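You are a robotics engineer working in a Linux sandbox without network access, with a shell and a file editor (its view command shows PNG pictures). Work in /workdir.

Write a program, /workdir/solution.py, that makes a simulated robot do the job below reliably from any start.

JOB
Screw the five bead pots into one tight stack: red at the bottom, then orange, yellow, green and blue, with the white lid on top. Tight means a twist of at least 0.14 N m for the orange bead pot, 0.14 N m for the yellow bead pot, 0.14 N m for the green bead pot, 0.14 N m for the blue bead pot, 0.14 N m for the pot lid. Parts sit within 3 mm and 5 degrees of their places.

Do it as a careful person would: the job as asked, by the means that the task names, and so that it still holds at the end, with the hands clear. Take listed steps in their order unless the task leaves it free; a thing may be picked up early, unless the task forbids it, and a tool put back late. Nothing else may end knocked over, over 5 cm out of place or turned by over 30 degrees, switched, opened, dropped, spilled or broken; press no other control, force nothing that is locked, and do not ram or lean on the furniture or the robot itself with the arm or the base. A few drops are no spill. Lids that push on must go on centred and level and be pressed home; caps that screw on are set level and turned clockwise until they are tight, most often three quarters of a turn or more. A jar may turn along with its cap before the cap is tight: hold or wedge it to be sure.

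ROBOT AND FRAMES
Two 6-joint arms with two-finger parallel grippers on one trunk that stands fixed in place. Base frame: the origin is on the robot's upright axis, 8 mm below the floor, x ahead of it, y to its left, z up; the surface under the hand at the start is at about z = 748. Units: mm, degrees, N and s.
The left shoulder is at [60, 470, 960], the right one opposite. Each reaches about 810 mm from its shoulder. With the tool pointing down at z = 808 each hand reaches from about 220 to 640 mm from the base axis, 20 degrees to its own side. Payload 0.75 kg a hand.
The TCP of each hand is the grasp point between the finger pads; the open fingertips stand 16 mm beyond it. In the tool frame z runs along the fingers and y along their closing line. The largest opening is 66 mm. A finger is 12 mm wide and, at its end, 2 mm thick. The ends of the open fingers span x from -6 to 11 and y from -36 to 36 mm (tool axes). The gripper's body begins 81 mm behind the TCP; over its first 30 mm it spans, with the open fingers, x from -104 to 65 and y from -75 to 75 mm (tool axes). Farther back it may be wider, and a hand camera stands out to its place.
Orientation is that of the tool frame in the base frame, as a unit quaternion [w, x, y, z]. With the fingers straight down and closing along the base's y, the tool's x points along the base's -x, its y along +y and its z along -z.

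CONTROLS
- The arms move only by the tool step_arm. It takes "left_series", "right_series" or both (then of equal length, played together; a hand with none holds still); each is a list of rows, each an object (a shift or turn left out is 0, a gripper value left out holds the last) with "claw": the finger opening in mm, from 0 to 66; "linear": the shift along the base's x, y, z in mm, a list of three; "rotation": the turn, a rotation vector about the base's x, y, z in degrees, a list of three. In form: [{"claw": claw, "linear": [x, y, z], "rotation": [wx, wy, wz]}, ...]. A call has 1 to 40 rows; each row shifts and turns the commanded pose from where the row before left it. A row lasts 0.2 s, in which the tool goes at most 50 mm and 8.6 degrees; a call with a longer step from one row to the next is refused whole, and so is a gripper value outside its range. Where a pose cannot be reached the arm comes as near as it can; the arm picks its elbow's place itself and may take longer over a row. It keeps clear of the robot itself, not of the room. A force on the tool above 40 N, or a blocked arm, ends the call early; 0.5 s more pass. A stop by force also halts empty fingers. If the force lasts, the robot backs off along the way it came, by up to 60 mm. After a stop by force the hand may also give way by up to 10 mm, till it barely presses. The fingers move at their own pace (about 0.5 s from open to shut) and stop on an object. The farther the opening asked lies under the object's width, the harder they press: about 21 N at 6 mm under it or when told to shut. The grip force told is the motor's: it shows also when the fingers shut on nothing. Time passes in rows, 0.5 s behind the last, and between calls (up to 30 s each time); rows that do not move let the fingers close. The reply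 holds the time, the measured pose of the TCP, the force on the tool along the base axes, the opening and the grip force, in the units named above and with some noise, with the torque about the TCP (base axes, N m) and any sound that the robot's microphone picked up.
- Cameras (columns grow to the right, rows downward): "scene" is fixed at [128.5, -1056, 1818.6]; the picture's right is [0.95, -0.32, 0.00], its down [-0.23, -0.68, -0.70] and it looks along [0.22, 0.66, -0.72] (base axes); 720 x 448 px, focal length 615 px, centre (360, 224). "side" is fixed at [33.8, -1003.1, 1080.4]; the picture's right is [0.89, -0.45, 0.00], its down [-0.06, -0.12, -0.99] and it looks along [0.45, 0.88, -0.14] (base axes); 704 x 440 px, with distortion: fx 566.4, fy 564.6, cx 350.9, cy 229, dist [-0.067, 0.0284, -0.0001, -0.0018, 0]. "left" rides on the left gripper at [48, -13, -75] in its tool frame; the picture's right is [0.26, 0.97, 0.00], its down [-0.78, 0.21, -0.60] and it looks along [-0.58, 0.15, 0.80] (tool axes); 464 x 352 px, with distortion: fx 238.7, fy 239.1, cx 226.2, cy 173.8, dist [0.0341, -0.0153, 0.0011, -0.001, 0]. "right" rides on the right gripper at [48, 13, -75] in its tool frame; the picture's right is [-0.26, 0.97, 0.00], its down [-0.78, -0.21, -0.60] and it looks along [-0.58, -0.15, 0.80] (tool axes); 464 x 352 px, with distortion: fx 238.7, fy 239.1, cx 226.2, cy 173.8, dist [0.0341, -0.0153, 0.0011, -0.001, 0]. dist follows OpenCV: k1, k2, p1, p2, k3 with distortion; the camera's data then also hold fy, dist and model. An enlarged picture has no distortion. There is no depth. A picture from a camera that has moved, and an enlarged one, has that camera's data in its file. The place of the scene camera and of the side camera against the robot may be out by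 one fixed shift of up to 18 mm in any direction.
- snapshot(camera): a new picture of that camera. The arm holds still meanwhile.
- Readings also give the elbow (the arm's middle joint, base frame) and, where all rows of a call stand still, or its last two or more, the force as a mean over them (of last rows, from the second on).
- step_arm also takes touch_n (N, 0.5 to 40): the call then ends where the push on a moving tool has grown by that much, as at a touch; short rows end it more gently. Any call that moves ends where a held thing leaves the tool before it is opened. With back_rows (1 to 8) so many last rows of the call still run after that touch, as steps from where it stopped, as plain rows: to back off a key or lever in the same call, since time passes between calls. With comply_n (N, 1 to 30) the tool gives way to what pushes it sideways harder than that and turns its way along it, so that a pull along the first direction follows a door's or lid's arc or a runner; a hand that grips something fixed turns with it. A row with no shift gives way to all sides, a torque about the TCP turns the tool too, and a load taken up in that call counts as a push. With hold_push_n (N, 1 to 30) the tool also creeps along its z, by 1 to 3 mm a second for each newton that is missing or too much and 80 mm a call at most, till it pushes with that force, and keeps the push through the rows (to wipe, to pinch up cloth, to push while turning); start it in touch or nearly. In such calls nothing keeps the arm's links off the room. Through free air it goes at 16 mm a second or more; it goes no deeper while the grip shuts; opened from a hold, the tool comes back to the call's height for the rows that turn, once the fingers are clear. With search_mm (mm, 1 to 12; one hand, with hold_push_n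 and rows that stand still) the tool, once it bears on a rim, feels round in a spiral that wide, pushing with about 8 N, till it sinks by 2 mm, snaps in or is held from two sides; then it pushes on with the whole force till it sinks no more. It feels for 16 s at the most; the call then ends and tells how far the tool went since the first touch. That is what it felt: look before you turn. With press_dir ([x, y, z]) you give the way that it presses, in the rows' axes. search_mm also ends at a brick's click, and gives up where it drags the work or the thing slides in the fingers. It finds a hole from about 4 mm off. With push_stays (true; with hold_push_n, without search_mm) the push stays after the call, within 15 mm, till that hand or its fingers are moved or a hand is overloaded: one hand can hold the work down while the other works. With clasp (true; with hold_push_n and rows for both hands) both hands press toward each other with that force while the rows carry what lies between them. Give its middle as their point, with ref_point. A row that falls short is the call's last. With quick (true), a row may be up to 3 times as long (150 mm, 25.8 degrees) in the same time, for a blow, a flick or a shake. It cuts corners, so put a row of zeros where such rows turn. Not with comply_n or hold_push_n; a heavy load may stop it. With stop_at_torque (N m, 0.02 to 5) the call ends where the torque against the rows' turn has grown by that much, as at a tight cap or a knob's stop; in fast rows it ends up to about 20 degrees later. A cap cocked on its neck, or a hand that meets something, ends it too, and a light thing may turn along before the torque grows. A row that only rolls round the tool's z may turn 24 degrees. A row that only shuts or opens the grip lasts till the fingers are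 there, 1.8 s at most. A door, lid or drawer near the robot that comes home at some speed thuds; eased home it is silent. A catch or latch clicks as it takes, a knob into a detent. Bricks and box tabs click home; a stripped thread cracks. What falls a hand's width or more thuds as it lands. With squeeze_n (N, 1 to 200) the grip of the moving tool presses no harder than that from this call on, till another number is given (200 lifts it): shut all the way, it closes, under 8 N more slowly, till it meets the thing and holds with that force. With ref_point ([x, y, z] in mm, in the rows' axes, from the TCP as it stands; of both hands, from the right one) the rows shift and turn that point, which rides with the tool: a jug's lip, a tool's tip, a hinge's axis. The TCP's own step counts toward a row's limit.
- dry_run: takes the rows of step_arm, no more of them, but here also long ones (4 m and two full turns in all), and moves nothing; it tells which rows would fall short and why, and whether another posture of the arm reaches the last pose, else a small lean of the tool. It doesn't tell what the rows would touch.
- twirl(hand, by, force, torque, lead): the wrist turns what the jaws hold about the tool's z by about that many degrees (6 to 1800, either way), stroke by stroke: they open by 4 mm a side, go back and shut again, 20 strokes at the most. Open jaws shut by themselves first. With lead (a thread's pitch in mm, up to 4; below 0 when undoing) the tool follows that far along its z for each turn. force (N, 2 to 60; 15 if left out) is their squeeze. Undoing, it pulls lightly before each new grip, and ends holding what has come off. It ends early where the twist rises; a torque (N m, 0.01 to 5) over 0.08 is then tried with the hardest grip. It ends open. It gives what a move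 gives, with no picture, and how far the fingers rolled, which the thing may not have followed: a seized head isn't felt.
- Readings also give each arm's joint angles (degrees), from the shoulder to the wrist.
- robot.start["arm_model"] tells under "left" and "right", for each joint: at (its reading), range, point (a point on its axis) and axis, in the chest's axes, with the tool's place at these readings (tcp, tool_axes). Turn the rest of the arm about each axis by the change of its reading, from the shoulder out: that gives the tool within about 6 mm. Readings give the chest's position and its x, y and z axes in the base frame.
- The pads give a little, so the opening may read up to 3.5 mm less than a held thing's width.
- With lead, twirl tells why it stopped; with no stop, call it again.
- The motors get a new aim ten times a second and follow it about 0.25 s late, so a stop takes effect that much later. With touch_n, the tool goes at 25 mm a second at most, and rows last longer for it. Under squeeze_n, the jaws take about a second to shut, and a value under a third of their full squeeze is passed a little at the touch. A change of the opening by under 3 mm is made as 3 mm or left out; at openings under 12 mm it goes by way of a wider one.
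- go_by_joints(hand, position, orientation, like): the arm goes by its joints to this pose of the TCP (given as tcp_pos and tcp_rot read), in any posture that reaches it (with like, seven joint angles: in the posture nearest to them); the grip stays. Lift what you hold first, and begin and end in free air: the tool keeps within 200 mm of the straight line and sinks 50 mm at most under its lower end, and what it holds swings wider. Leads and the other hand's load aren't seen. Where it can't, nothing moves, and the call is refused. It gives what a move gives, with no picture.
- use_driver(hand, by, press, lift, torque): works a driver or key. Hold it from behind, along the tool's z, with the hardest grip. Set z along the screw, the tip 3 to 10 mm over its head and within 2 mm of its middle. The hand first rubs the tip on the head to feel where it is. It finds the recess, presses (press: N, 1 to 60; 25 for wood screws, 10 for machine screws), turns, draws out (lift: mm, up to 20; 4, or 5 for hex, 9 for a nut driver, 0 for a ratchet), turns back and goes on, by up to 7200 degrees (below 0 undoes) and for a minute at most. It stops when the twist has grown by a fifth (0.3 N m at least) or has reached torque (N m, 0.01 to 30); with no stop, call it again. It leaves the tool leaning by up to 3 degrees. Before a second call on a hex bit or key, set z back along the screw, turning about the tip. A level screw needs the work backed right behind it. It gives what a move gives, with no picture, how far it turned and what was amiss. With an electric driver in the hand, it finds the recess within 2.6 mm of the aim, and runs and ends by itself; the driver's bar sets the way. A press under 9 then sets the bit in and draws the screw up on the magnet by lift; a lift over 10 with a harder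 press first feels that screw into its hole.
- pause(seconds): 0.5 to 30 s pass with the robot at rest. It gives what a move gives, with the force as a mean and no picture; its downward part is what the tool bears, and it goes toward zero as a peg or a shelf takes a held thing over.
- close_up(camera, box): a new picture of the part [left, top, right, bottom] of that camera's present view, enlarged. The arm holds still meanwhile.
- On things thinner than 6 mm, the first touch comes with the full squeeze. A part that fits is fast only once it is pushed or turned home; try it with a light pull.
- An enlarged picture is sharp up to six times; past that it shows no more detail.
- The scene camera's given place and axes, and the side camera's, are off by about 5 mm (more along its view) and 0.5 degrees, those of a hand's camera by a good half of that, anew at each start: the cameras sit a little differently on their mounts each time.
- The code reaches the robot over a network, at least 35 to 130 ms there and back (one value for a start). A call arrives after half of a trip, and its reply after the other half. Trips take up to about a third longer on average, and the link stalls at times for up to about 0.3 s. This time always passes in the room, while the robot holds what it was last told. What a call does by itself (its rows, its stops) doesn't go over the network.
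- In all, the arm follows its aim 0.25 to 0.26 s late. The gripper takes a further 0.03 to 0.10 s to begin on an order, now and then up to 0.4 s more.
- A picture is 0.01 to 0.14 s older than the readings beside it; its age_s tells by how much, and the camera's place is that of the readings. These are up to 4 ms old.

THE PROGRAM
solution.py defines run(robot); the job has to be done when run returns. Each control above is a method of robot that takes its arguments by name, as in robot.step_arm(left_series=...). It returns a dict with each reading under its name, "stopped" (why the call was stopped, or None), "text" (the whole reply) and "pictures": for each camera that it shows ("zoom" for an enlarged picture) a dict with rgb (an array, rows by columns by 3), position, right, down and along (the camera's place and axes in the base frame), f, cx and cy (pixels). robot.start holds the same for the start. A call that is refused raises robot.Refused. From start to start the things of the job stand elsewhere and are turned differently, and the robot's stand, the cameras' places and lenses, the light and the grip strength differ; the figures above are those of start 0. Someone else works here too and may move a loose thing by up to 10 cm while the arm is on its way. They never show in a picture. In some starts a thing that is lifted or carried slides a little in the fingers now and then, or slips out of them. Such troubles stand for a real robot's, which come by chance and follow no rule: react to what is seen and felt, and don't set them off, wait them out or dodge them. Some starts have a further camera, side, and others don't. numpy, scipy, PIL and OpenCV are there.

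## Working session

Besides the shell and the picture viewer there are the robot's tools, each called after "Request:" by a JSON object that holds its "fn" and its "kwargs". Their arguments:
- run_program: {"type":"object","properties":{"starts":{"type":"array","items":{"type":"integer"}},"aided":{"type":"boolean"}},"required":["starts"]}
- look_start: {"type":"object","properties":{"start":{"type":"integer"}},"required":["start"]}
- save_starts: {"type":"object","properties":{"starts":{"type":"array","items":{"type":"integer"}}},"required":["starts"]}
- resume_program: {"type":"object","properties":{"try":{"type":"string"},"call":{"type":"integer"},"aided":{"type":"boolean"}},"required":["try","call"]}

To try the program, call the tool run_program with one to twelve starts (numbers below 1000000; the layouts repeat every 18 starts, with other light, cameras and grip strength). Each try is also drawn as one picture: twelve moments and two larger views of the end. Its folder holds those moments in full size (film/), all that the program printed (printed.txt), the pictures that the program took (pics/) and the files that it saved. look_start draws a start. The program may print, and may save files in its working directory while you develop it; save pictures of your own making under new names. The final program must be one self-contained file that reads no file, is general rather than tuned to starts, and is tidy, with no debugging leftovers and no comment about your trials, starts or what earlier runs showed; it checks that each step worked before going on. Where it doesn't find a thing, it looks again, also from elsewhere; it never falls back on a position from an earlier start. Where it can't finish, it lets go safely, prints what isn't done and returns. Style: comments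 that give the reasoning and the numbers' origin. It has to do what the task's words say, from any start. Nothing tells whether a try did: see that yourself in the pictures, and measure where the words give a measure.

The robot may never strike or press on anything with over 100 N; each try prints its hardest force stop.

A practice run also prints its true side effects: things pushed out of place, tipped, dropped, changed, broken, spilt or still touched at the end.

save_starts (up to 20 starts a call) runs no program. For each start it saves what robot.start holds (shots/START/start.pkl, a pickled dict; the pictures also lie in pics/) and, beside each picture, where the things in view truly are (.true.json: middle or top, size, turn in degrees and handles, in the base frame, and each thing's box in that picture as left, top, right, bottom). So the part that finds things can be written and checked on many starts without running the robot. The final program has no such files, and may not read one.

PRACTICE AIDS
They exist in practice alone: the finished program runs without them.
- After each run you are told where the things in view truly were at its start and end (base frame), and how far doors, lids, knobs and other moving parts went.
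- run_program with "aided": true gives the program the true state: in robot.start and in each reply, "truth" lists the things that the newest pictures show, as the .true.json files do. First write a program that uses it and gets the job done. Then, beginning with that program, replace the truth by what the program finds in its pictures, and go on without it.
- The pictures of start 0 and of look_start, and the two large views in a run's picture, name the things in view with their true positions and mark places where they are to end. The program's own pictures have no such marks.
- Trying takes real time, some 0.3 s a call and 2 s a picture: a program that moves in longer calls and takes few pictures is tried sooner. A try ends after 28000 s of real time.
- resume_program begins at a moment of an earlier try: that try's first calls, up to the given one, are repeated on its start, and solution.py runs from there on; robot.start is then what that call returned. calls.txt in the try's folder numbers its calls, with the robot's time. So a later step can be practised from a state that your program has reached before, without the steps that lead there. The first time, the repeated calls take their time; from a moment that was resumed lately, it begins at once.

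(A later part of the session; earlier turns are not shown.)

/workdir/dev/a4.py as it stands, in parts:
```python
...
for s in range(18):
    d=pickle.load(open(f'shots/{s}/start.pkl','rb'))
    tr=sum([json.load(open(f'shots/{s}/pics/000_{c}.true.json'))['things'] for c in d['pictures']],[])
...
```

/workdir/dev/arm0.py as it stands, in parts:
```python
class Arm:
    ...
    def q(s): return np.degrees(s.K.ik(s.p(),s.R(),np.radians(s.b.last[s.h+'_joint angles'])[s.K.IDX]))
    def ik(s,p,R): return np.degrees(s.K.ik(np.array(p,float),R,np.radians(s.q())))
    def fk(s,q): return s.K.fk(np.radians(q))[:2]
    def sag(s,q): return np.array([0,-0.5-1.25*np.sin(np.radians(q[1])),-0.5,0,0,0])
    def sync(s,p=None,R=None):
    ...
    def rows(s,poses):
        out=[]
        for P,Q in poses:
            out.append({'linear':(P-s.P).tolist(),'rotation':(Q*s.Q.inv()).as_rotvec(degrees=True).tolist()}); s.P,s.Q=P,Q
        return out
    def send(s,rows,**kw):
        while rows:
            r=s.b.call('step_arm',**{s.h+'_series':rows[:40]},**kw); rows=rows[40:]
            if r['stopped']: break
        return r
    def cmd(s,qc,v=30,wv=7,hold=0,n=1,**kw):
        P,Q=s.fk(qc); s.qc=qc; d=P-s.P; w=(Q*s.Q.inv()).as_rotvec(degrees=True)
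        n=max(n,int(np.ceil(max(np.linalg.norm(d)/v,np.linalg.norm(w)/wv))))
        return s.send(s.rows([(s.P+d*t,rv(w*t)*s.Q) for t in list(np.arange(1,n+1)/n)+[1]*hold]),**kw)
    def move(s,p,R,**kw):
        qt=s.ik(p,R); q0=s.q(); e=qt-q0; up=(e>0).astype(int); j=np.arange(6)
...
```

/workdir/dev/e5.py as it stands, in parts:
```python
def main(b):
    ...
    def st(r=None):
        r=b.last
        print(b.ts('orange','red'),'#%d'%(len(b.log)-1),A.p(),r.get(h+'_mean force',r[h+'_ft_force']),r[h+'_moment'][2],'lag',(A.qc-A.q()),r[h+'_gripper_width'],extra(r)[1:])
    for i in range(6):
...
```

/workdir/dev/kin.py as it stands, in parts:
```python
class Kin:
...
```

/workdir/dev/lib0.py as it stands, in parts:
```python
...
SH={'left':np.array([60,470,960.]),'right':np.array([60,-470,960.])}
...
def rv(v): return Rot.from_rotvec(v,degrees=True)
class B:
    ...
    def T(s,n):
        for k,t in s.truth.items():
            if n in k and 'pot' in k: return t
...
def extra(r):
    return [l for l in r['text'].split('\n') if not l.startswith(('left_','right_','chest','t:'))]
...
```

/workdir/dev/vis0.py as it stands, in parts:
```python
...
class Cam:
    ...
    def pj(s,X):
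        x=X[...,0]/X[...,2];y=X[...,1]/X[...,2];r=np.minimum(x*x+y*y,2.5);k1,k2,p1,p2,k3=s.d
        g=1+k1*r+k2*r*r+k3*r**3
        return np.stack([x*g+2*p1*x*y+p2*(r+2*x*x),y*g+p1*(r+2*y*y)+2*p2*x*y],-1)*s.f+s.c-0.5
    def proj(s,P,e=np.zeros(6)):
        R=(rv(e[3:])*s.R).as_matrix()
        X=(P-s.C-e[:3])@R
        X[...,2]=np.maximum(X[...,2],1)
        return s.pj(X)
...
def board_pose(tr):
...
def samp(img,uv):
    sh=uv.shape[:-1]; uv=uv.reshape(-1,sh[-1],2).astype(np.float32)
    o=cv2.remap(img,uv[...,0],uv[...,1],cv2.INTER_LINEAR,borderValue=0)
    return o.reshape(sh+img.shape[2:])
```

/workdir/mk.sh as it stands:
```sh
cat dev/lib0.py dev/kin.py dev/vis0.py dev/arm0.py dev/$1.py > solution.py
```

```bash
cd /workdir
python3 - <<'E'
s=open('dev/arm0.py').read()
s=s.replace("""    def ik(s,p,R): return np.degrees(s.K.ik(np.array(p,float),R,np.radians(s.q())))
""","""    def ik(s,p,R):
        q=np.degrees(s.K.ik(np.array(p,float),R,np.radians(s.q()))); q[5]=(q[5]+180)%360-180; return q
""")
s=s.replace("""        P,Q=s.fk(qc); s.qc=qc; d=P-s.P; w=(Q*s.Q.inv()).as_rotvec(degrees=True)
        n=max(n,int(np.ceil(max(np.linalg.norm(d)/v,np.linalg.norm(w)/wv))))
        return s.send(s.rows([(s.P+d*t,rv(w*t)*s.Q) for t in list(np.arange(1,n+1)/n)+[1]*hold]),**kw)
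""","""        q0=s.qc; s.qc=qc; F=[s.fk(q0+(qc-q0)*t) for t in np.linspace(0,1,5)]
        d=4*max(np.linalg.norm(a[0]-c[0]) for a,c in zip(F,F[1:])); w=4*max(np.degrees((a[1]*c[1].inv()).magnitude()) for a,c in zip(F,F[1:]))
        n=max(n,int(np.ceil(max(d/v,w/wv))))
        return s.send(s.rows([s.fk(q0+(qc-q0)*t) for t in list(np.arange(1,n+1)/n)+[1]*hold]),**kw)
""")
s=s.replace("""            if r['stopped']: break
""","""            if 'out of reach' in r['text']: print(extra(r)); raise SystemExit
            if r['stopped']: break
""")
open('dev/arm0.py','w').write(s)
E
sh mk.sh e8
```

```text
(no output)
```

Request:
{"fn": "run_program", "kwargs": {"starts": [0,1,5,9,10,16], "aided": true}}

```text
start 0: the program ran to its end; ended at 138 s after 107 calls; force stops 0; side effects: none; picture: runs/012_start0/film.png
truly, at the start (base frame, mm): red bead pot middle [514.0, 17.0, 773.0], turned -90.0 degrees; orange bead pot middle [553.0, -184.0, 773.0], turned -90.0 degrees; yellow bead pot middle [484.0, 137.0, 773.0], turned -90.0 degrees; green bead pot middle [484.0, -103.0, 773.0], turned -90.0 degrees; blue bead pot middle [555.0, 216.0, 773.0], turned -90.0 degrees; pot lid middle [574.0, -59.0, 762.0], turned -90.0 degrees; brass rod middle [425.0, -868.0, 815.0], turned -91.0 degrees; brass rod middle [424.0, -916.0, 815.0], turned -91.0 degrees; slate foot middle [312.0, -914.0, 769.0], turned -91.0 degrees; rod block middle [424.0, -916.0, 765.0], turned -91.0 degrees; sun catcher board middle [312.0, -914.0, 752.0], turned -91.0 degrees; brass rod middle [424.0, -964.0, 815.0], turned -91.0 degrees; bead pot board middle [514.0, 17.0, 752.0], turned -90.0 degrees
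truly, at the end (base frame, mm): red bead pot middle [514.0, 17.0, 773.0], turned -90.0 degrees; orange bead pot middle [553.0, -184.0, 773.0], turned -90.0 degrees; yellow bead pot middle [484.0, 137.0, 773.0], turned -90.0 degrees; green bead pot middle [484.0, -103.0, 773.0], turned -90.0 degrees; blue bead pot middle [555.0, 216.0, 773.0], turned -90.0 degrees; pot lid middle [574.0, -59.0, 762.0], turned -90.0 degrees; bead pot board middle [514.0, 17.0, 752.0], turned -90.0 degrees

start 1: the program ran to its end; ended at 139 s after 107 calls; force stops 0; side effects: none; picture: runs/012_start1/film.png
truly, at the start (base frame, mm): red bead pot middle [509.0, 25.0, 767.0], turned -88.0 degrees; orange bead pot middle [557.0, -173.0, 767.0], turned -88.0 degrees; yellow bead pot middle [475.0, 144.0, 767.0], turned -88.0 degrees; green bead pot middle [484.0, -96.0, 767.0], turned -88.0 degrees; blue bead pot middle [542.0, 226.0, 767.0], turned -88.0 degrees; pot lid middle [572.0, -48.0, 756.0], turned -88.0 degrees; bead pot board middle [509.0, 25.0, 746.0], turned -88.0 degrees
truly, at the end (base frame, mm): red bead pot middle [509.0, 25.0, 767.0], turned -88.0 degrees; orange bead pot middle [557.0, -173.0, 767.0], turned -88.0 degrees; yellow bead pot middle [475.0, 144.0, 767.0], turned -88.0 degrees; green bead pot middle [484.0, -96.0, 767.0], turned -88.0 degrees; blue bead pot middle [542.0, 226.0, 767.0], turned -88.0 degrees; pot lid middle [572.0, -48.0, 756.0], turned -88.0 degrees; bead pot board middle [509.0, 25.0, 746.0], turned -88.0 degrees

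start 5: the program ran to its end; ended at 136 s after 107 calls; force stops 0; side effects: none; picture: runs/012_start5/film.png
truly, at the start (base frame, mm): red bead pot middle [536.0, -22.0, 759.0], turned -91.0 degrees; orange bead pot middle [572.0, -222.0, 759.0], turned -91.0 degrees; yellow bead pot middle [508.0, 99.0, 759.0], turned -91.0 degrees; green bead pot middle [503.0, -141.0, 759.0], turned -91.0 degrees; blue bead pot middle [579.0, 177.0, 759.0], turned -91.0 degrees; pot lid middle [594.0, -98.0, 748.0], turned -91.0 degrees; brass rod middle [394.0, -906.0, 801.0], turned -94.0 degrees; brass rod middle [391.0, -954.0, 801.0], turned -94.0 degrees; slate foot middle [279.0, -946.0, 755.0], turned -94.0 degrees; rod block middle [391.0, -954.0, 751.0], turned -94.0 degrees; sun catcher board middle [279.0, -946.0, 738.0], turned -94.0 degrees; brass rod middle [388.0, -1002.0, 801.0], turned -94.0 degrees
truly, at the end (base frame, mm): red bead pot middle [536.0, -22.0, 759.0], turned -91.0 degrees; orange bead pot middle [572.0, -222.0, 759.0], turned -91.0 degrees; yellow bead pot middle [508.0, 99.0, 759.0], turned -91.0 degrees; green bead pot middle [503.0, -141.0, 759.0], turned -91.0 degrees; blue bead pot middle [579.0, 177.0, 759.0], turned -91.0 degrees; pot lid middle [594.0, -98.0, 748.0], turned -91.0 degrees

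start 9: the program ran to its end; ended at 133 s after 107 calls; force stops 0; side effects: none; picture: runs/012_start9/film.png
truly, at the start (base frame, mm): red bead pot middle [500.0, 7.0, 759.0], turned -95.0 degrees; orange bead pot middle [521.0, -196.0, 759.0], turned -95.0 degrees; yellow bead pot middle [481.0, 129.0, 759.0], turned -95.0 degrees; green bead pot middle [459.0, -110.0, 759.0], turned -95.0 degrees; blue bead pot middle [558.0, 202.0, 759.0], turned -95.0 degrees; pot lid middle [553.0, -74.0, 748.0], turned -95.0 degrees; bead pot board middle [500.0, 7.0, 738.0], turned -95.0 degrees
truly, at the end (base frame, mm): red bead pot middle [500.0, 7.0, 759.0], turned -95.0 degrees; orange bead pot middle [521.0, -196.0, 759.0], turned -95.0 degrees; yellow bead pot middle [481.0, 129.0, 759.0], turned -95.0 degrees; green bead pot middle [481.0, -57.0, 759.0], turned -96.0 degrees; blue bead pot middle [558.0, 202.0, 759.0], turned -95.0 degrees; pot lid middle [553.0, -74.0, 748.0], turned -95.0 degrees

start 10: the program ran to its end; ended at 139 s after 107 calls; force stops 0; side effects: none; picture: runs/012_start10/film.png
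truly, at the start (base frame, mm): red bead pot middle [510.0, 38.0, 758.0], turned -88.0 degrees; orange bead pot middle [556.0, -161.0, 758.0], turned -88.0 degrees; yellow bead pot middle [477.0, 157.0, 758.0], turned -88.0 degrees; green bead pot middle [484.0, -83.0, 758.0], turned -88.0 degrees; blue bead pot middle [544.0, 239.0, 758.0], turned -88.0 degrees; pot lid middle [573.0, -35.0, 747.0], turned -88.0 degrees; bead pot board middle [510.0, 38.0, 737.0], turned -88.0 degrees
truly, at the end (base frame, mm): red bead pot middle [510.0, 38.0, 758.0], turned -88.0 degrees; orange bead pot middle [556.0, -161.0, 758.0], turned -88.0 degrees; yellow bead pot middle [477.0, 157.0, 758.0], turned -88.0 degrees; green bead pot middle [484.0, -83.0, 758.0], turned -88.0 degrees; blue bead pot middle [544.0, 239.0, 758.0], turned -88.0 degrees; pot lid middle [573.0, -35.0, 747.0], turned -88.0 degrees; bead pot board middle [510.0, 38.0, 737.0], turned -88.0 degrees

start 16: the program ran to its end; ended at 135 s after 107 calls; force stops 0; side effects: none; picture: runs/012_start16/film.png
truly, at the start (base frame, mm): red bead pot middle [519.0, -18.0, 767.0], turned -90.0 degrees; orange bead pot middle [558.0, -218.0, 767.0], turned -90.0 degrees; yellow bead pot middle [490.0, 102.0, 767.0], turned -90.0 degrees; green bead pot middle [489.0, -138.0, 767.0], turned -90.0 degrees; blue bead pot middle [560.0, 182.0, 767.0], turned -90.0 degrees; pot lid middle [579.0, -93.0, 756.0], turned -90.0 degrees; bead pot board middle [519.0, -18.0, 746.0], turned -90.0 degrees
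truly, at the end (base frame, mm): red bead pot middle [519.0, -18.0, 767.0], turned -90.0 degrees; orange bead pot middle [558.0, -218.0, 767.0], turned -90.0 degrees; yellow bead pot middle [490.0, 102.0, 767.0], turned -90.0 degrees; green bead pot middle [489.0, -138.0, 767.0], turned -90.0 degrees; blue bead pot middle [560.0, 182.0, 767.0], turned -90.0 degrees; pot lid middle [579.0, -93.0, 756.0], turned -90.0 degrees; bead pot board middle [519.0, -18.0, 746.0], turned -90.0 degrees
```

```bash
cd /workdir; cat > dev/a6.py <<'E'
for f in ('lib0','kin','vis0'): exec(open(f'/workdir/dev/{f}.py').read())
import json
# rim profile from fixed cameras
L=pickle.load(open('/workdir/runs/012_start10/log.pkl','rb'))
c,R=board_pose(L[0][2]['truth'])
pics=[(k,p) for n,kw,r,last in L[1:] for k,p in r['pictures'].items()]
X,Y=np.meshgrid(np.arange(-140,140,.5),np.arange(-310,310,.5),indexing='ij')
P=c+R.apply(np.stack([X,Y,0*X],-1).reshape(-1,3)).reshape(X.shape+(3,))
ims=[samp(Cam(p).rgb,Cam(p).proj(P)) for k,p in (pics[0],pics[3])]
cv2.imwrite('/workdir/m.png',np.vstack(ims)[...,::-1])
im=ims[0].astype(float); w=np.log(im[...,0]+5)-np.log(im[...,2]+5)
for prof,ax in ((w[:,600:640].mean(1),X[:,0]),(w[260:300].mean(0),Y[0])):
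    g=np.diff(prof); from scipy.signal import find_peaks
    print([(ax[i]+.25,g[i].round(2)) for i in find_peaks(np.abs(g),height=0.04,distance=5)[0]])
E
python3 dev/a6.py
```

```text
[(np.float64(-101.75), np.float64(0.05)), (np.float64(-97.25), np.float64(-0.05)), (np.float64(-93.75), np.float64(-0.05)), (np.float64(-12.25), np.float64(0.04)), (np.float64(104.75), np.float64(0.06)), (np.float64(107.75), np.float64(0.06)), (np.float64(111.25), np.float64(-0.05)), (np.float64(113.75), np.float64(-0.07))]
[(np.float64(-38.25), np.float64(0.11)), (np.float64(-29.25), np.float64(-0.07))]
```

View /workdir/m.png

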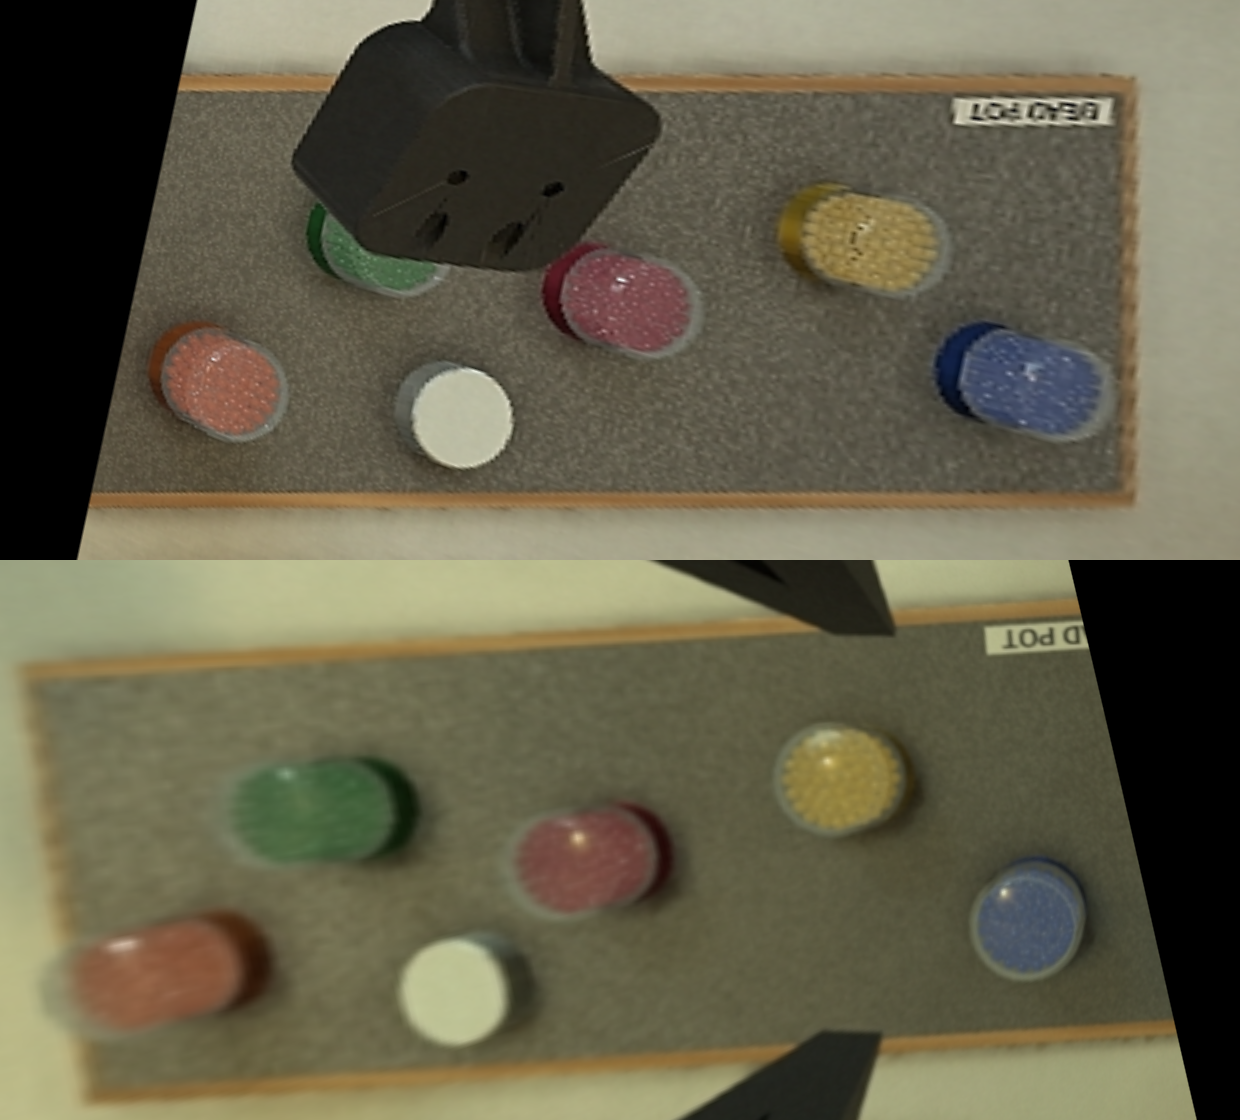

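```bash
cd /workdir; cat > dev/rim.py <<'E'
from scipy.ndimage import uniform_filter1d, gaussian_filter1d
HALF=np.array([102.,272.])
def rim_points(step=8):
    P=[];N=[]
    for ax in (0,1):
        for sg in (-1,1):
            for t in np.arange(-HALF[1-ax]+10,HALF[1-ax]-9,step):
                p=np.zeros(3);n=np.zeros(3);p[ax]=sg*HALF[ax];p[1-ax]=t;n[ax]=sg;P.append(p);N.append(n)
    return np.array(P),np.array(N)
RP,RN=rim_points()
def find_rim(rgb,proj,W):
    d=np.arange(-W-14,W+22,0.5)
    uv=proj(RP[:,None]+RN[:,None]*d[None,:,None])
    H,Wd=rgb.shape[:2]
    im=samp(cv2.GaussianBlur(rgb.astype(np.float32),(0,0),0.7),uv)
    ins=(uv[...,0]>2)&(uv[...,0]<Wd-3)&(uv[...,1]>2)&(uv[...,1]<H-3)
    lg=np.log(im+6); w=uniform_filter1d(lg[...,0]-lg[...,2],9,axis=1); r=uniform_filter1d(lg[...,0],9,axis=1)
    i=np.where(np.abs(d)<=W)[0]
    felt,wood,tab=i-9,i+8,i+36
    sc=np.minimum(w[:,wood]-w[:,felt],1.5*(w[:,wood]-w[:,tab]))
    dr=r[:,wood]-r[:,felt]
    sc=np.where(ins[:,i-18]&ins[:,tab]&(dr>0.12)&(dr<1.0)&(np.abs(r[:,felt]-r[:,i-18])<0.3)&(r[:,tab]>r[:,felt]-0.3),sc,0)
    k=sc.argmax(1); out=[]
    g=gaussian_filter1d(im[...,0],1.5,axis=1,order=1)
    for n in np.where(sc.max(1)>0.2)[0]:
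        c=i[k[n]]; j=c-6+g[n,c-6:c+6].argmax(); a,b,e=g[n,j-1:j+2]
        if not(b>=a and b>=e and b>0): continue
        t=0.5*(a-e)/(a-2*b+e-1e-9)
        u=uv[n,j]+t*(uv[n,j+1]-uv[n,j-1])/2
        tg=proj(RP[n]+RN[n]*d[j]+np.cross(RN[n],[0,0,1]))-uv[n,j]; tg/=np.linalg.norm(tg)
        out.append((n,u[0],u[1],-tg[1],tg[0]))
    return np.array(out).reshape(-1,5)
def rim_res(o,proj,grow=0):
    n=o[:,0].astype(int)
    return ((proj(RP[n]+grow*RN[n])-o[:,1:3])*o[:,3:]).sum(1)
E
cat > dev/a7.py <<'E'
for f in ('lib0','kin','vis0','rim'): exec(open(f'/workdir/dev/{f}.py').read())
import sys
OUT={}
for s in (0,1,5,9,10,16):
    L=pickle.load(open(f'/workdir/runs/012_start{s}/log.pkl','rb'))
    c,R=board_pose(L[0][2]['truth']);Rm=R.as_matrix()
    for i,(n,kw,r,last) in enumerate(L):
        if n!='snapshot' or kw['camera']=='scene': continue
        h=kw['camera'];cam=Cam(r['pictures'][h]);e=np.zeros(6)
        pr=lambda e:(lambda P:cam.proj(c+P@Rm.T,e))
        for W,fs in ((40,6),(15,2),(5,0.7)):
            o=find_rim(cam.rgb,pr(e),W)
            so=least_squares(lambda e:np.r_[rim_res(o,pr(e)),0.3*e/[15,15,15,4,4,4]],e,loss='cauchy',f_scale=fs);e=so.x
        res=rim_res(o,pr(e)); sd=0.3*np.sqrt(np.diag(np.linalg.inv(so.jac.T@so.jac)))
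        tcp=np.array(last[h+'_tcp_pos']); dt=cam.C+e[:3]+rv(e[3:]).apply(tcp-cam.C)-tcp
        RT=Rot.from_quat(last[h+'_tcp_rot'],scalar_first=True)
        OUT.setdefault((s,h),[]).append((i,o[np.abs(res)<1.5],e))
        if s==int(sys.argv[1]) and sd[3:].max()<0.5: print(h[0],np.array(last[h+'_joint angles'])[[0,1,3,5,6]].astype(int),len(o),np.median(np.abs(res)).round(2),'dtcp',dt.round(1),'rot',e[3:].round(1),'tool',RT.inv().apply(e[3:]).round(1),'sd',sd[:3].max().round(1),sd[3:].max().round(2))
pickle.dump(OUT,open('/workdir/dev/rimobs.pkl','wb'))
E
time python3 dev/a7.py 10
```

```text
l [42 31 68 79 82] 67 0.08 dtcp [-1.6 -3.9 -4.8] rot [-0.4 -3.  -3.7] tool [ 2.2 -2.1  3.7] sd 1.2 0.26
l [62 37 46 97 62] 75 0.13 dtcp [-4.2 -8.3 -5.5] rot [-1.  -2.9 -3. ] tool [ 1.1 -2.9  3. ] sd 2.7 0.24
l [59 42 48 89 59] 94 0.14 dtcp [-3.3 -8.9 -5.3] rot [-0.8 -2.9 -3.2] tool [ 0.8 -2.9  3.2] sd 1.4 0.13
l [59 42 47 90  9] 87 0.1 dtcp [ -3.7 -10.3  -5.7] rot [-0.8 -2.7 -3.2] tool [-1.6 -2.3  3.2] sd 1.7 0.21
l [59 44 55 80  9] 77 0.12 dtcp [-3.2 -8.8 -5.3] rot [-0.9 -2.6 -3.5] tool [-1.4 -2.4  3.5] sd 1.8 0.17
r [ 28  26  77  75 -61] 131 0.12 dtcp [-0.6 -7.1  2.2] rot [ 1.3  3.6 -4.7] tool [-3.6 -1.2  4.7] sd 1.6 0.3
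r [42 31 69 79 82] 49 0.05 dtcp [ 0.1 -8.2  2.4] rot [ 0.5  4.2 -4.5] tool [2.3 3.5 4.5] sd 1.6 0.28
r [59 42 47 90  9] 107 0.13 dtcp [  2.8 -12.2   2. ] rot [-1.   4.  -3.9] tool [-2.4  3.4  3.9] sd 1.5 0.21
r [59 47 60 72 59] 50 0.19 dtcp [  3.4 -12.5   2.1] rot [-0.9  4.  -4.9] tool [0.9 4.1 4.9] sd 2.5 0.19
real	0m9.989s
user	0m9.820s
sys	0m0.353s
```

```bash
cd /workdir; cat > dev/a8.py <<'E'
for f in ('lib0','kin','vis0','rim'): exec(open(f'/workdir/dev/{f}.py').read())
import sys
OUT=pickle.load(open('/workdir/dev/rimobs.pkl','rb'))
for s in (0,1,5,9,10,16):
    L=pickle.load(open(f'/workdir/runs/012_start{s}/log.pkl','rb'))
    c,R=board_pose(L[0][2]['truth']);Rm=R.as_matrix()
    for h in ('left','right'):
        K=Kin(L[0][2]['arm_model'][h],np.array([0,0,960.]));V=[]
        for i,o,e in OUT[s,h]:
            if len(o)<15: continue
            n,kw,r,last=L[i];cam=Cam(r['pictures'][h])
            tcp=np.array(last[h+'_tcp_pos']);RT=Rot.from_quat(last[h+'_tcp_rot'],scalar_first=True)
            q=K.ik(tcp,RT,np.radians(last[h+'_joint angles'])[K.IDX]); p,R0,_=K.fk(q)
            V.append((cam,q,o,R0.inv().apply(cam.C-p),(R0.inv()*cam.R).as_matrix()))
        def res(x,pv=False):
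            out=[]
            for cam,q,o,ct,cr in V:
                dq=x[:6].copy(); fa=np.sin(q[1]+q[2])
                dq[1]+=x[6]*(np.sin(q[1])+0.7*fa-1.2); dq[2]+=x[7]*(fa-0.9)
                p,R1,_=K.fk(q+np.radians(dq)); R1=R1.as_matrix()
                az=np.arctan2(*(p-SH[h])[1::-1])
                C=p+x[8:11]+Rot.from_euler('z',az).apply([x[18],x[19],0])+R1@(ct+x[11:14]); Rc=R1@rv(x[14:17]).as_matrix()@cr
                out.append(rim_res(o,lambda P:cam.pj((c+P@Rm.T-C)@Rc),x[17]))
            return out
        for name,sd in (('off',[4]*6+[2,2]+[.5]*3+[3]*3+[.3]*3+[2]+[.01]*2),('off+t',[4]*6+[2,2]+[20]*3+[3]*3+[.3]*3+[2]+[20,20])):
            sd=np.array(sd)
            so=least_squares(lambda x:np.r_[np.concatenate(res(x)),0.5*x/sd],np.zeros(20),loss='soft_l1',f_scale=0.5,x_scale=sd);x=so.x
            rs=res(x); print(s,h[0],name,'rms %.2f worst %.2f'%(np.sqrt(np.mean(np.concatenate(rs)**2)),max(np.sqrt(np.mean(r**2)) for r in rs)),' '.join('%.1f'%v+(' |' if k in(5,7,10,13,16,17) else '') for k,v in enumerate(x)))
E
time python3 dev/a8.py
```

```text
0 l off rms 0.37 worst 0.51 -0.1 0.7 -0.2 0.6 0.3 0.1 | -0.1 2.0 | 4.2 0.6 6.7 | -3.5 -0.7 4.4 | 0.1 0.1 0.0 | -0.9 | -0.0 -0.0
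0 l off+t rms 0.34 worst 0.53 -0.2 0.8 -0.2 0.5 0.1 -0.0 | -0.2 2.2 | 6.4 1.7 7.7 | -3.5 -0.6 4.2 | 0.1 0.1 -0.0 | -0.8 | -2.0 -2.9
0 r off rms 0.28 worst 0.43 0.7 0.5 -0.3 -2.7 0.4 0.7 | -0.0 0.7 | 1.4 3.9 0.7 | -2.6 -1.8 -0.3 | 0.0 -0.1 -0.0 | -0.7 | -0.0 0.0
0 r off+t rms 0.27 worst 0.42 0.6 0.7 -0.4 -2.7 0.2 0.6 | -0.2 0.8 | 3.1 3.6 1.7 | -2.8 -1.8 -0.3 | 0.0 -0.0 0.0 | -0.7 | -2.1 1.4
1 l off rms 0.25 worst 0.47 -0.4 0.2 -0.1 1.3 0.4 -1.3 | -0.0 0.4 | 1.8 1.0 2.7 | 4.4 -1.0 -0.9 | 0.0 0.3 0.0 | -0.1 | 0.0 -0.0
1 l off+t rms 0.25 worst 0.45 -0.5 0.2 0.1 1.3 0.3 -1.4 | -0.0 0.5 | 2.5 1.6 3.1 | 4.4 -0.9 -0.9 | 0.1 0.3 0.0 | -0.1 | -0.0 -1.2
1 r off rms 0.33 worst 0.89 0.8 0.8 -0.3 -2.7 1.1 -2.6 | -0.1 0.9 | 5.1 2.7 3.8 | -4.6 -1.6 3.4 | 0.1 0.2 -0.0 | -0.7 | -0.0 0.0
1 r off+t rms 0.32 worst 0.91 0.7 0.9 -0.3 -2.7 0.9 -2.7 | -0.2 1.0 | 6.8 2.0 4.5 | -4.8 -1.5 3.3 | 0.1 0.3 0.0 | -0.7 | -1.8 2.2
5 l off rms 2.65 worst 9.97 0.6 1.1 -1.7 -2.8 3.5 3.2 | -0.5 -0.2 | 3.9 -1.1 -0.1 | -0.4 -2.2 0.7 | -0.2 -0.2 -0.1 | 0.3 | -0.0 -0.0
5 l off+t rms 2.59 worst 9.74 0.6 1.5 -2.3 -2.9 3.6 3.2 | -0.8 0.8 | 12.7 -1.8 -2.7 | -1.1 -1.9 -0.3 | -0.1 -0.1 -0.1 | -0.4 | -9.5 -3.9
5 r off rms 0.34 worst 0.72 0.4 -0.4 -0.3 -0.9 -0.8 -1.2 | 0.2 -2.1 | -6.5 -0.3 -4.9 | 0.1 3.8 1.8 | 0.0 0.3 -0.0 | 0.8 | 0.0 -0.0
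5 r off+t rms 0.33 worst 0.64 0.5 -0.7 -0.2 -0.9 -0.6 -1.1 | 0.4 -2.3 | -8.1 0.3 -6.5 | 0.2 3.8 1.9 | 0.0 0.3 -0.0 | 0.8 | 2.1 -1.9
9 l off rms 0.30 worst 0.41 -0.7 -0.8 0.6 2.2 0.2 -0.2 | 0.2 -0.1 | 0.4 2.0 -2.8 | 4.1 -3.9 0.0 | -0.1 -0.1 0.0 | 0.4 | 0.0 0.0
9 l off+t rms 0.29 worst 0.46 -0.6 -1.0 0.7 2.2 0.3 -0.1 | 0.3 -0.2 | -0.7 1.6 -3.4 | 4.2 -3.9 0.5 | -0.2 -0.1 0.1 | 0.3 | 1.6 2.2
9 r off rms 0.32 worst 0.54 1.0 0.3 0.3 -3.2 -3.1 -0.0 | 0.0 1.1 | -7.0 2.4 0.5 | -2.9 0.6 1.2 | -0.3 -0.0 -0.0 | -0.8 | 0.0 0.0
9 r off+t rms 0.31 worst 0.48 0.9 0.0 0.7 -3.2 -3.3 -0.1 | 0.2 1.1 | -7.3 1.4 0.3 | -3.0 0.6 1.1 | -0.3 -0.0 -0.0 | -0.6 | 1.9 1.7
10 l off rms 0.55 worst 2.15 0.6 0.3 -0.5 -1.7 -1.7 -2.6 | 0.1 0.3 | -7.8 -1.6 -1.6 | -0.5 0.1 3.0 | 0.2 -0.2 0.0 | -0.1 | -0.0 0.0
10 l off+t rms 0.55 worst 2.17 0.6 0.6 -1.1 -1.7 -1.5 -2.6 | -0.1 0.6 | -8.0 -2.4 -2.3 | -0.6 0.1 2.1 | 0.2 -0.1 0.0 | -0.2 | -1.9 0.8
10 r off rms 1.25 worst 4.59 -1.0 0.0 0.1 3.2 2.7 2.9 | 0.0 0.7 | 10.6 -2.7 2.4 | 1.3 -0.3 -1.0 | 0.0 0.1 0.0 | -0.1 | -0.0 0.0
10 r off+t rms 1.25 worst 4.60 -1.1 0.2 0.0 3.2 2.5 2.9 | -0.1 1.0 | 12.6 -3.0 3.4 | 1.1 -0.2 -1.3 | 0.1 0.2 0.0 | -0.2 | -2.6 1.5
16 l off rms 0.28 worst 0.39 -0.9 -0.3 0.1 2.7 1.4 -0.1 | 0.1 -0.0 | 4.4 1.2 -2.0 | 3.0 1.2 0.1 | -0.3 -0.3 -0.0 | 0.2 | 0.0 0.0
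16 l off+t rms 0.28 worst 0.39 -0.9 -0.5 0.2 2.7 1.5 -0.0 | 0.2 -0.3 | 4.1 1.5 -3.1 | 3.1 1.2 0.2 | -0.3 -0.3 -0.0 | 0.3 | 0.8 0.2
16 r off rms 2.12 worst 14.29 -0.8 -0.6 0.2 2.6 0.1 2.3 | 0.2 -1.0 | -0.3 -1.6 -2.9 | -0.6 0.1 2.5 | -0.3 -0.1 0.0 | 0.1 | -0.0 -0.0
16 r off+t rms 2.13 worst 14.36 -0.8 -0.7 0.2 2.6 0.3 2.3 | 0.3 -1.2 | -0.6 -1.6 -4.3 | -0.6 0.1 2.5 | -0.3 -0.1 0.0 | 0.1 | 0.5 -0.5
real	0m28.162s
user	0m54.452s
sys	0m0.132s
```

```bash
cd /workdir; python3 - <<'E'
import pickle,numpy as np,cv2
rows=[]
for s in (0,5):
    L=pickle.load(open(f'runs/012_start{s}/log.pkl','rb'))
    Z=[r['pictures']['zoom']['rgb'] for n,kw,r,l in L if n=='close_up']
    if s==0: rows+=[np.hstack([Z[3],Z[4],Z[9],Z[11]])]
    rows+=[np.hstack([Z[0],Z[2 if s else 1],Z[7],Z[8 if s else 6]])]
cv2.imwrite('m.png',np.vstack(rows)[...,::-1])
E
```

```text
(no output)
```

View /workdir/m.png

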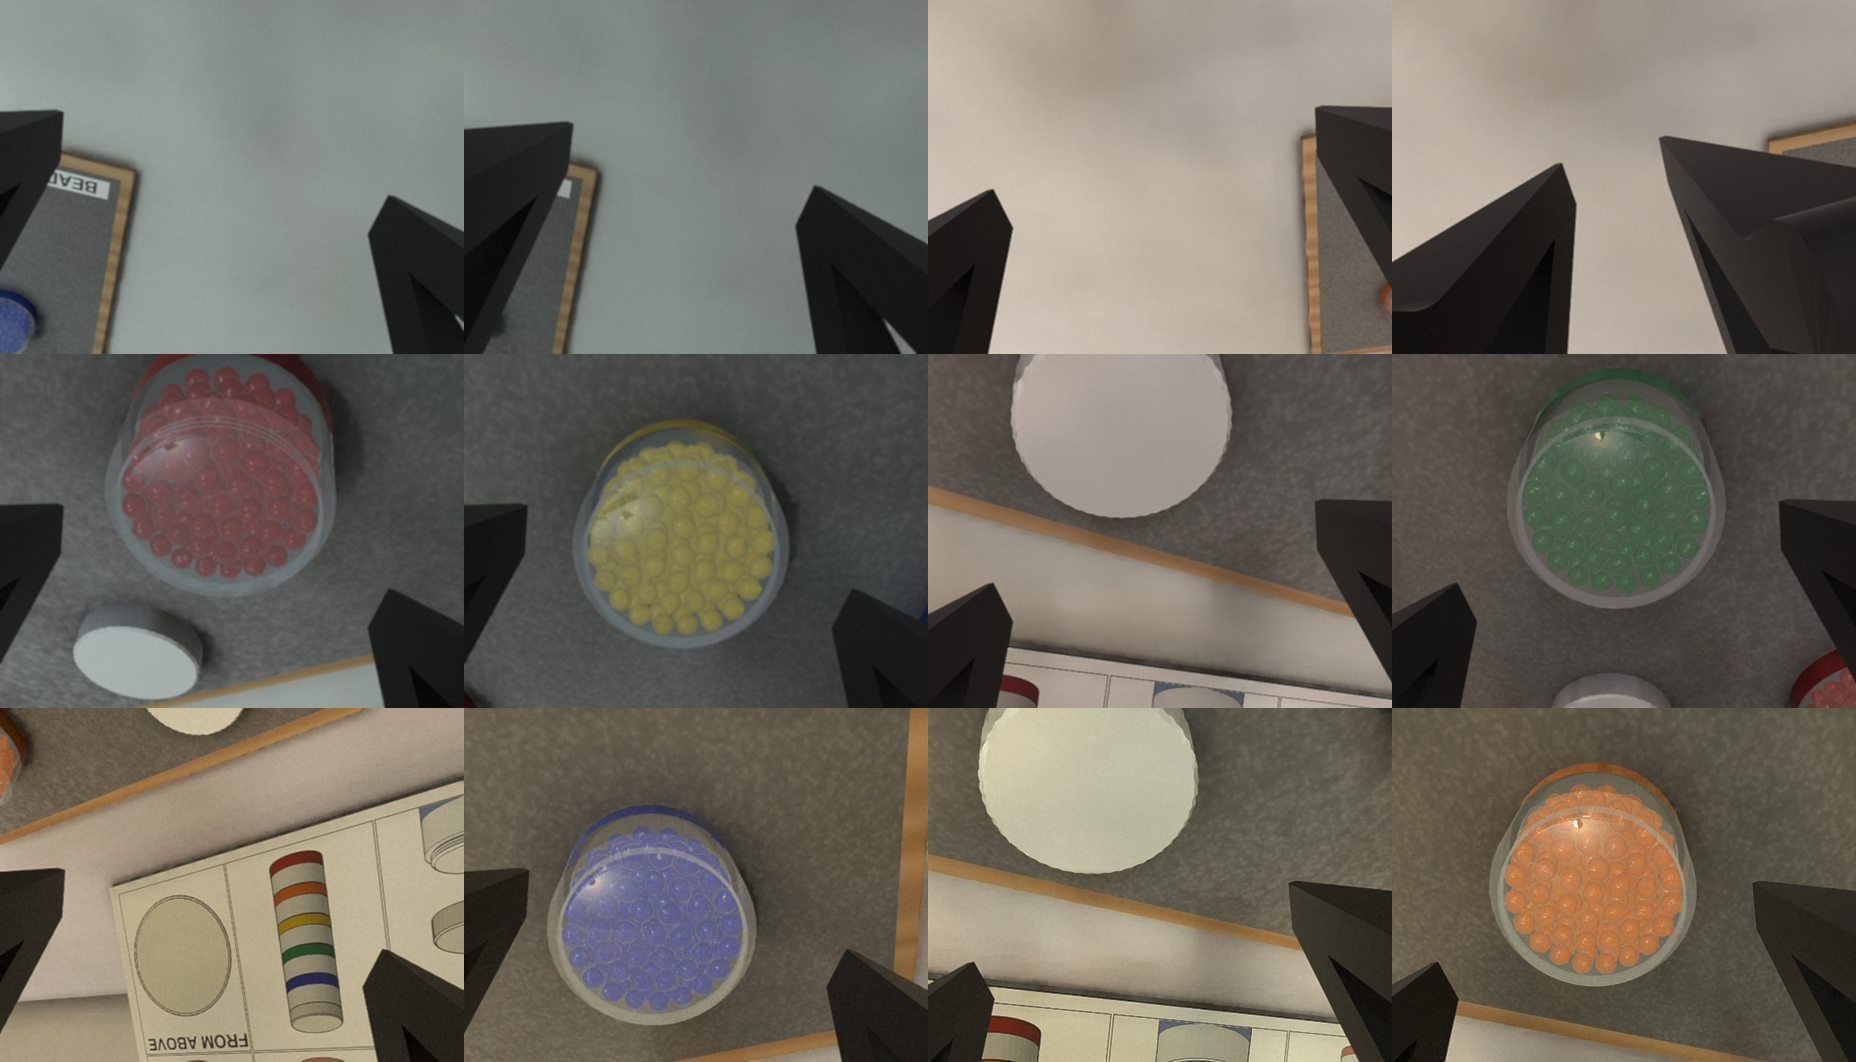

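```bash
cd /workdir; cat > dev/a9.py <<'E'
for f in ('lib0','kin','vis0','rim'): exec(open(f'/workdir/dev/{f}.py').read())
HE={(0,'left'):(-3.5,-.7,4.3),(0,'right'):(-2.7,-1.8,-.3),(1,'left'):(4.4,-1,-.9),(1,'right'):(-4.7,-1.6,3.4),(5,'left'):(-.4,-2.2,.5),(5,'right'):(.1,3.8,1.8),(9,'left'):(4.1,-3.9,.2),(9,'right'):(-2.9,.6,1.2),(10,'left'):(-.5,.1,2.5),(10,'right'):(1.2,-.3,-1),(16,'left'):(3,1.2,.1),(16,'right'):(-.6,.1,2.5)}
V=[];keys=list(HE)
for s in (0,1,5,9,10,16):
    L=pickle.load(open(f'/workdir/runs/012_start{s}/log.pkl','rb'))
    Z=[(kw['camera'],r['pictures']['zoom'],l) for n,kw,r,l in L if n=='close_up']
    for h,p,l in Z[3:6]+Z[9:12]:
        cam=Cam(p);RT=Rot.from_quat(l[h+'_tcp_rot'],scalar_first=True)
        V.append((keys.index((s,h)),cam,RT.inv().apply(cam.C-l[h+'_tcp_pos']),(RT.inv()*cam.R).as_matrix(),l[h+'_gripper_width']))
for k in (0,1):
    S=[v for v in V if v[0]%2==k]; print(np.mean([v[2] for v in S],0),np.std([v[2] for v in S],0),np.array2string(np.mean([v[3] for v in S],0),precision=4),[v[4] for v in S[:6]])
M=np.array([[[7,3,14],[12,10,2]],[[4.5,0,16],[-4.5,0,16]],[[-7,0,14],[-13,0,0]]],float)
T=np.array(list(HE.values()),float); T0=T.copy()
def pts(M,w):
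    t=np.linspace(0,1,10)[:,None];P=[]
    for sg in (1,-1):
        for a,b in M: P.append((a+(b-a)*t+[0,w/2,0])*[1,sg,1])
    return np.array(P)
def pj(v,M,T): return v[1].pj((pts(M,v[4])-v[2]-T[v[0]])@v[3])
for W in (25,15,8,4,3):
    O=[]
    for v in V:
        uv=pj(v,M,T);tg=uv[:,-1]-uv[:,0];tg/=np.linalg.norm(tg,axis=1)[:,None];n=np.stack([-tg[:,1],tg[:,0]],-1)
        d=np.arange(-W,W+.1,.25);g=np.log(v[1].rgb.astype(np.float32).mean(2)+40)
        pr=samp(g,(uv[:,:,None]+n[:,None,None]*d[:,None]).reshape(60,-1,2))
        gr=np.abs(gaussian_filter1d(pr,4,axis=1,order=1));k=gr.argmax(1).reshape(6,10)
        O.append((uv+n[:,None]*d[k][...,None],n))
    def un(x):
        M1=M.copy();M1[0,:,:2]+=x[:4].reshape(2,2);M1[1,:,1:]+=x[4:8].reshape(2,2);M1[2,:,:2]+=x[8:12].reshape(2,2)
        return M1,T+x[12:].reshape(-1,3)
    def res(x):
        M1,T1=un(x)
        return np.r_[np.concatenate([((pj(v,M1,T1)-o)*n[:,None]).sum(-1).ravel() for v,(o,n) in zip(V,O)]),((T1-T0)*[1,1,.3]).ravel()]
    so=least_squares(res,np.zeros(48),loss='soft_l1');M,T=un(so.x);print(W,np.median(np.abs(so.fun)))
print(M.reshape(3,6));print(np.c_[T,T-T0])
E
python3 dev/a9.py
```

```text
[ 48.93 -11.93 -75.07] [0.4  0.18 0.26] [[ 0.2554 -0.7757 -0.5771]
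 [ 0.9668  0.2049  0.1525]
 [-0.     -0.5969  0.8023]] [66.0, 49.0, 19.9, 65.9, 49.1, 19.9]
[ 48.45  12.02 -75.02] [0.34 0.23 0.18] [[-0.2565 -0.7757 -0.5767]
 [ 0.9665 -0.2057 -0.1532]
 [ 0.0002 -0.5967  0.8025]] [66.0, 49.0, 19.9, 65.9, 49.1, 19.9]
25 1.0109820701643861
15 1.0288538512105538
8 0.9789628518347046
4 0.8941722080510806
3 0.7605512947934397
[[ 9.17  2.33 14.   11.23  8.29  2.  ]
 [ 4.5  -0.23 17.64 -4.5   0.5   9.17]
 [-1.31 -0.01 14.   -6.4   1.42  0.  ]]
[[-3.58 -0.44  2.57 -0.08  0.26 -1.73]
 [-2.75 -1.88  0.18 -0.05 -0.08  0.48]
 [ 5.75 -0.65 -2.95  1.35  0.35 -2.05]
 [-4.1  -1.34  3.97  0.6   0.26  0.57]
 [-1.04 -0.9   0.79 -0.64  1.3   0.29]
 [ 0.5   4.03  2.22  0.4   0.23  0.42]
 [ 4.   -3.36 -0.31 -0.1   0.54 -0.51]
 [-2.93  1.21  3.26 -0.03  0.61  2.06]
 [-0.69 -0.16  3.66 -0.19 -0.26  1.16]
 [ 1.19 -0.54 -2.04 -0.01 -0.24 -1.04]
 [ 2.55  1.82  0.32 -0.45  0.62  0.22]
 [-0.89  0.5   2.04 -0.29  0.4  -0.46]]
```

```bash
cd /workdir; python3 - <<'E'
for f in ('lib0','kin','vis0'): exec(open(f'/workdir/dev/{f}.py').read())
for h in ('left','right'):
    A=[];Bv=[]
    for s in range(18):
        d=pickle.load(open(f'shots/{s}/start.pkl','rb'));cam=Cam(d['pictures'][h]);RT=Rot.from_quat(d[h+'_tcp_rot'],scalar_first=True)
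        m=d['arm_model'][h]
        A.append(np.r_[RT.inv().apply(cam.C-d[h+'_tcp_pos']),(RT.inv()*cam.R).as_rotvec(degrees=True),RT.inv().apply(np.array(m['point'][6])-m['tcp']),57.3*RT.inv().apply(m['axis'][6])[:2],cam.f,cam.c,100*cam.d[:2]])
    print(np.mean(A,0));print(np.std(A,0))
s=open('dev/a9.py').read()
s=s.replace("RT.inv().apply(cam.C-l[h+'_tcp_pos']),(RT.inv()*cam.R).as_matrix()","*NOM(L[0][2],h)")
s=s.replace("V=[];","""def NOM(d,h):
    cam=Cam(d['pictures'][h]);RT=Rot.from_quat(d[h+'_tcp_rot'],scalar_first=True)
    return RT.inv().apply(cam.C-d[h+'_tcp_pos']),(RT.inv()*cam.R).as_matrix()
V=[];""").replace("(25,15,8,4,3)","(25,15,15,15,8,8,4,3)")
s+="""
ims=[]
for v in V[:6]+V[12:14]:
    im=v[1].rgb.copy()
    for u in pj(v,M,T).reshape(-1,2): cv2.circle(im,tuple(int(round(x)) for x in u),1,(255,0,255),-1)
    ims.append(im[60:])
cv2.imwrite('m.png',np.vstack([np.hstack(ims[:4]),np.hstack(ims[4:])])[...,::-1])
"""
open('dev/a9.py','w').write(s)
E
python3 dev/a9.py | tail -18
```

```text
[ 48.79 -11.94 -75.22 -31.18 -24.02  72.43   0.05  -0.01 -94.99  -0.01   0.   238.7  239.1  226.2  173.8    3.41  -1.53]
[0.19 0.17 0.17 0.06 0.06 0.06 0.05 0.09 0.05 0.03 0.04 0.   0.   0.   0.   0.   0.  ]
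[ 48.32  11.96 -75.03 -25.69 -33.34 100.83  -0.02  -0.05 -95.01   0.06   0.04 238.7  239.1  226.2  173.8    3.41  -1.53]
[0.17 0.16 0.14 0.08 0.09 0.08 0.08 0.1  0.04 0.04 0.05 0.   0.   0.   0.   0.   0.  ]
8 0.2665882598984971
4 0.2727028101754676
3 0.26658398624024815
[[ 8.99  2.79 14.   11.29  8.33  2.  ]
 [ 4.5  -0.18 17.18 -4.5   0.48 10.1 ]
 [-1.7   0.12 14.   -6.74  1.53  0.  ]]
[[-3.53 -0.45  2.35 -0.03  0.25 -1.95]
 [-2.77 -1.5   0.32 -0.07  0.3   0.62]
 [ 4.91 -0.63 -2.47  0.51  0.37 -1.57]
 [-4.19 -1.3   3.75  0.51  0.3   0.35]
 [-1.45 -0.96  1.34 -1.05  1.24  0.84]
 [ 0.86  4.04  2.    0.76  0.24  0.2 ]
 [ 4.24 -3.55 -0.52  0.14  0.35 -0.72]
 [-3.07  1.3   2.88 -0.17  0.7   1.68]
 [-0.71 -0.16  4.03 -0.21 -0.26  1.53]
 [ 1.02 -0.53 -2.04 -0.18 -0.23 -1.04]
 [ 2.62  1.74  0.41 -0.38  0.54  0.31]
 [-0.52  0.63  2.12  0.08  0.53 -0.38]]
```

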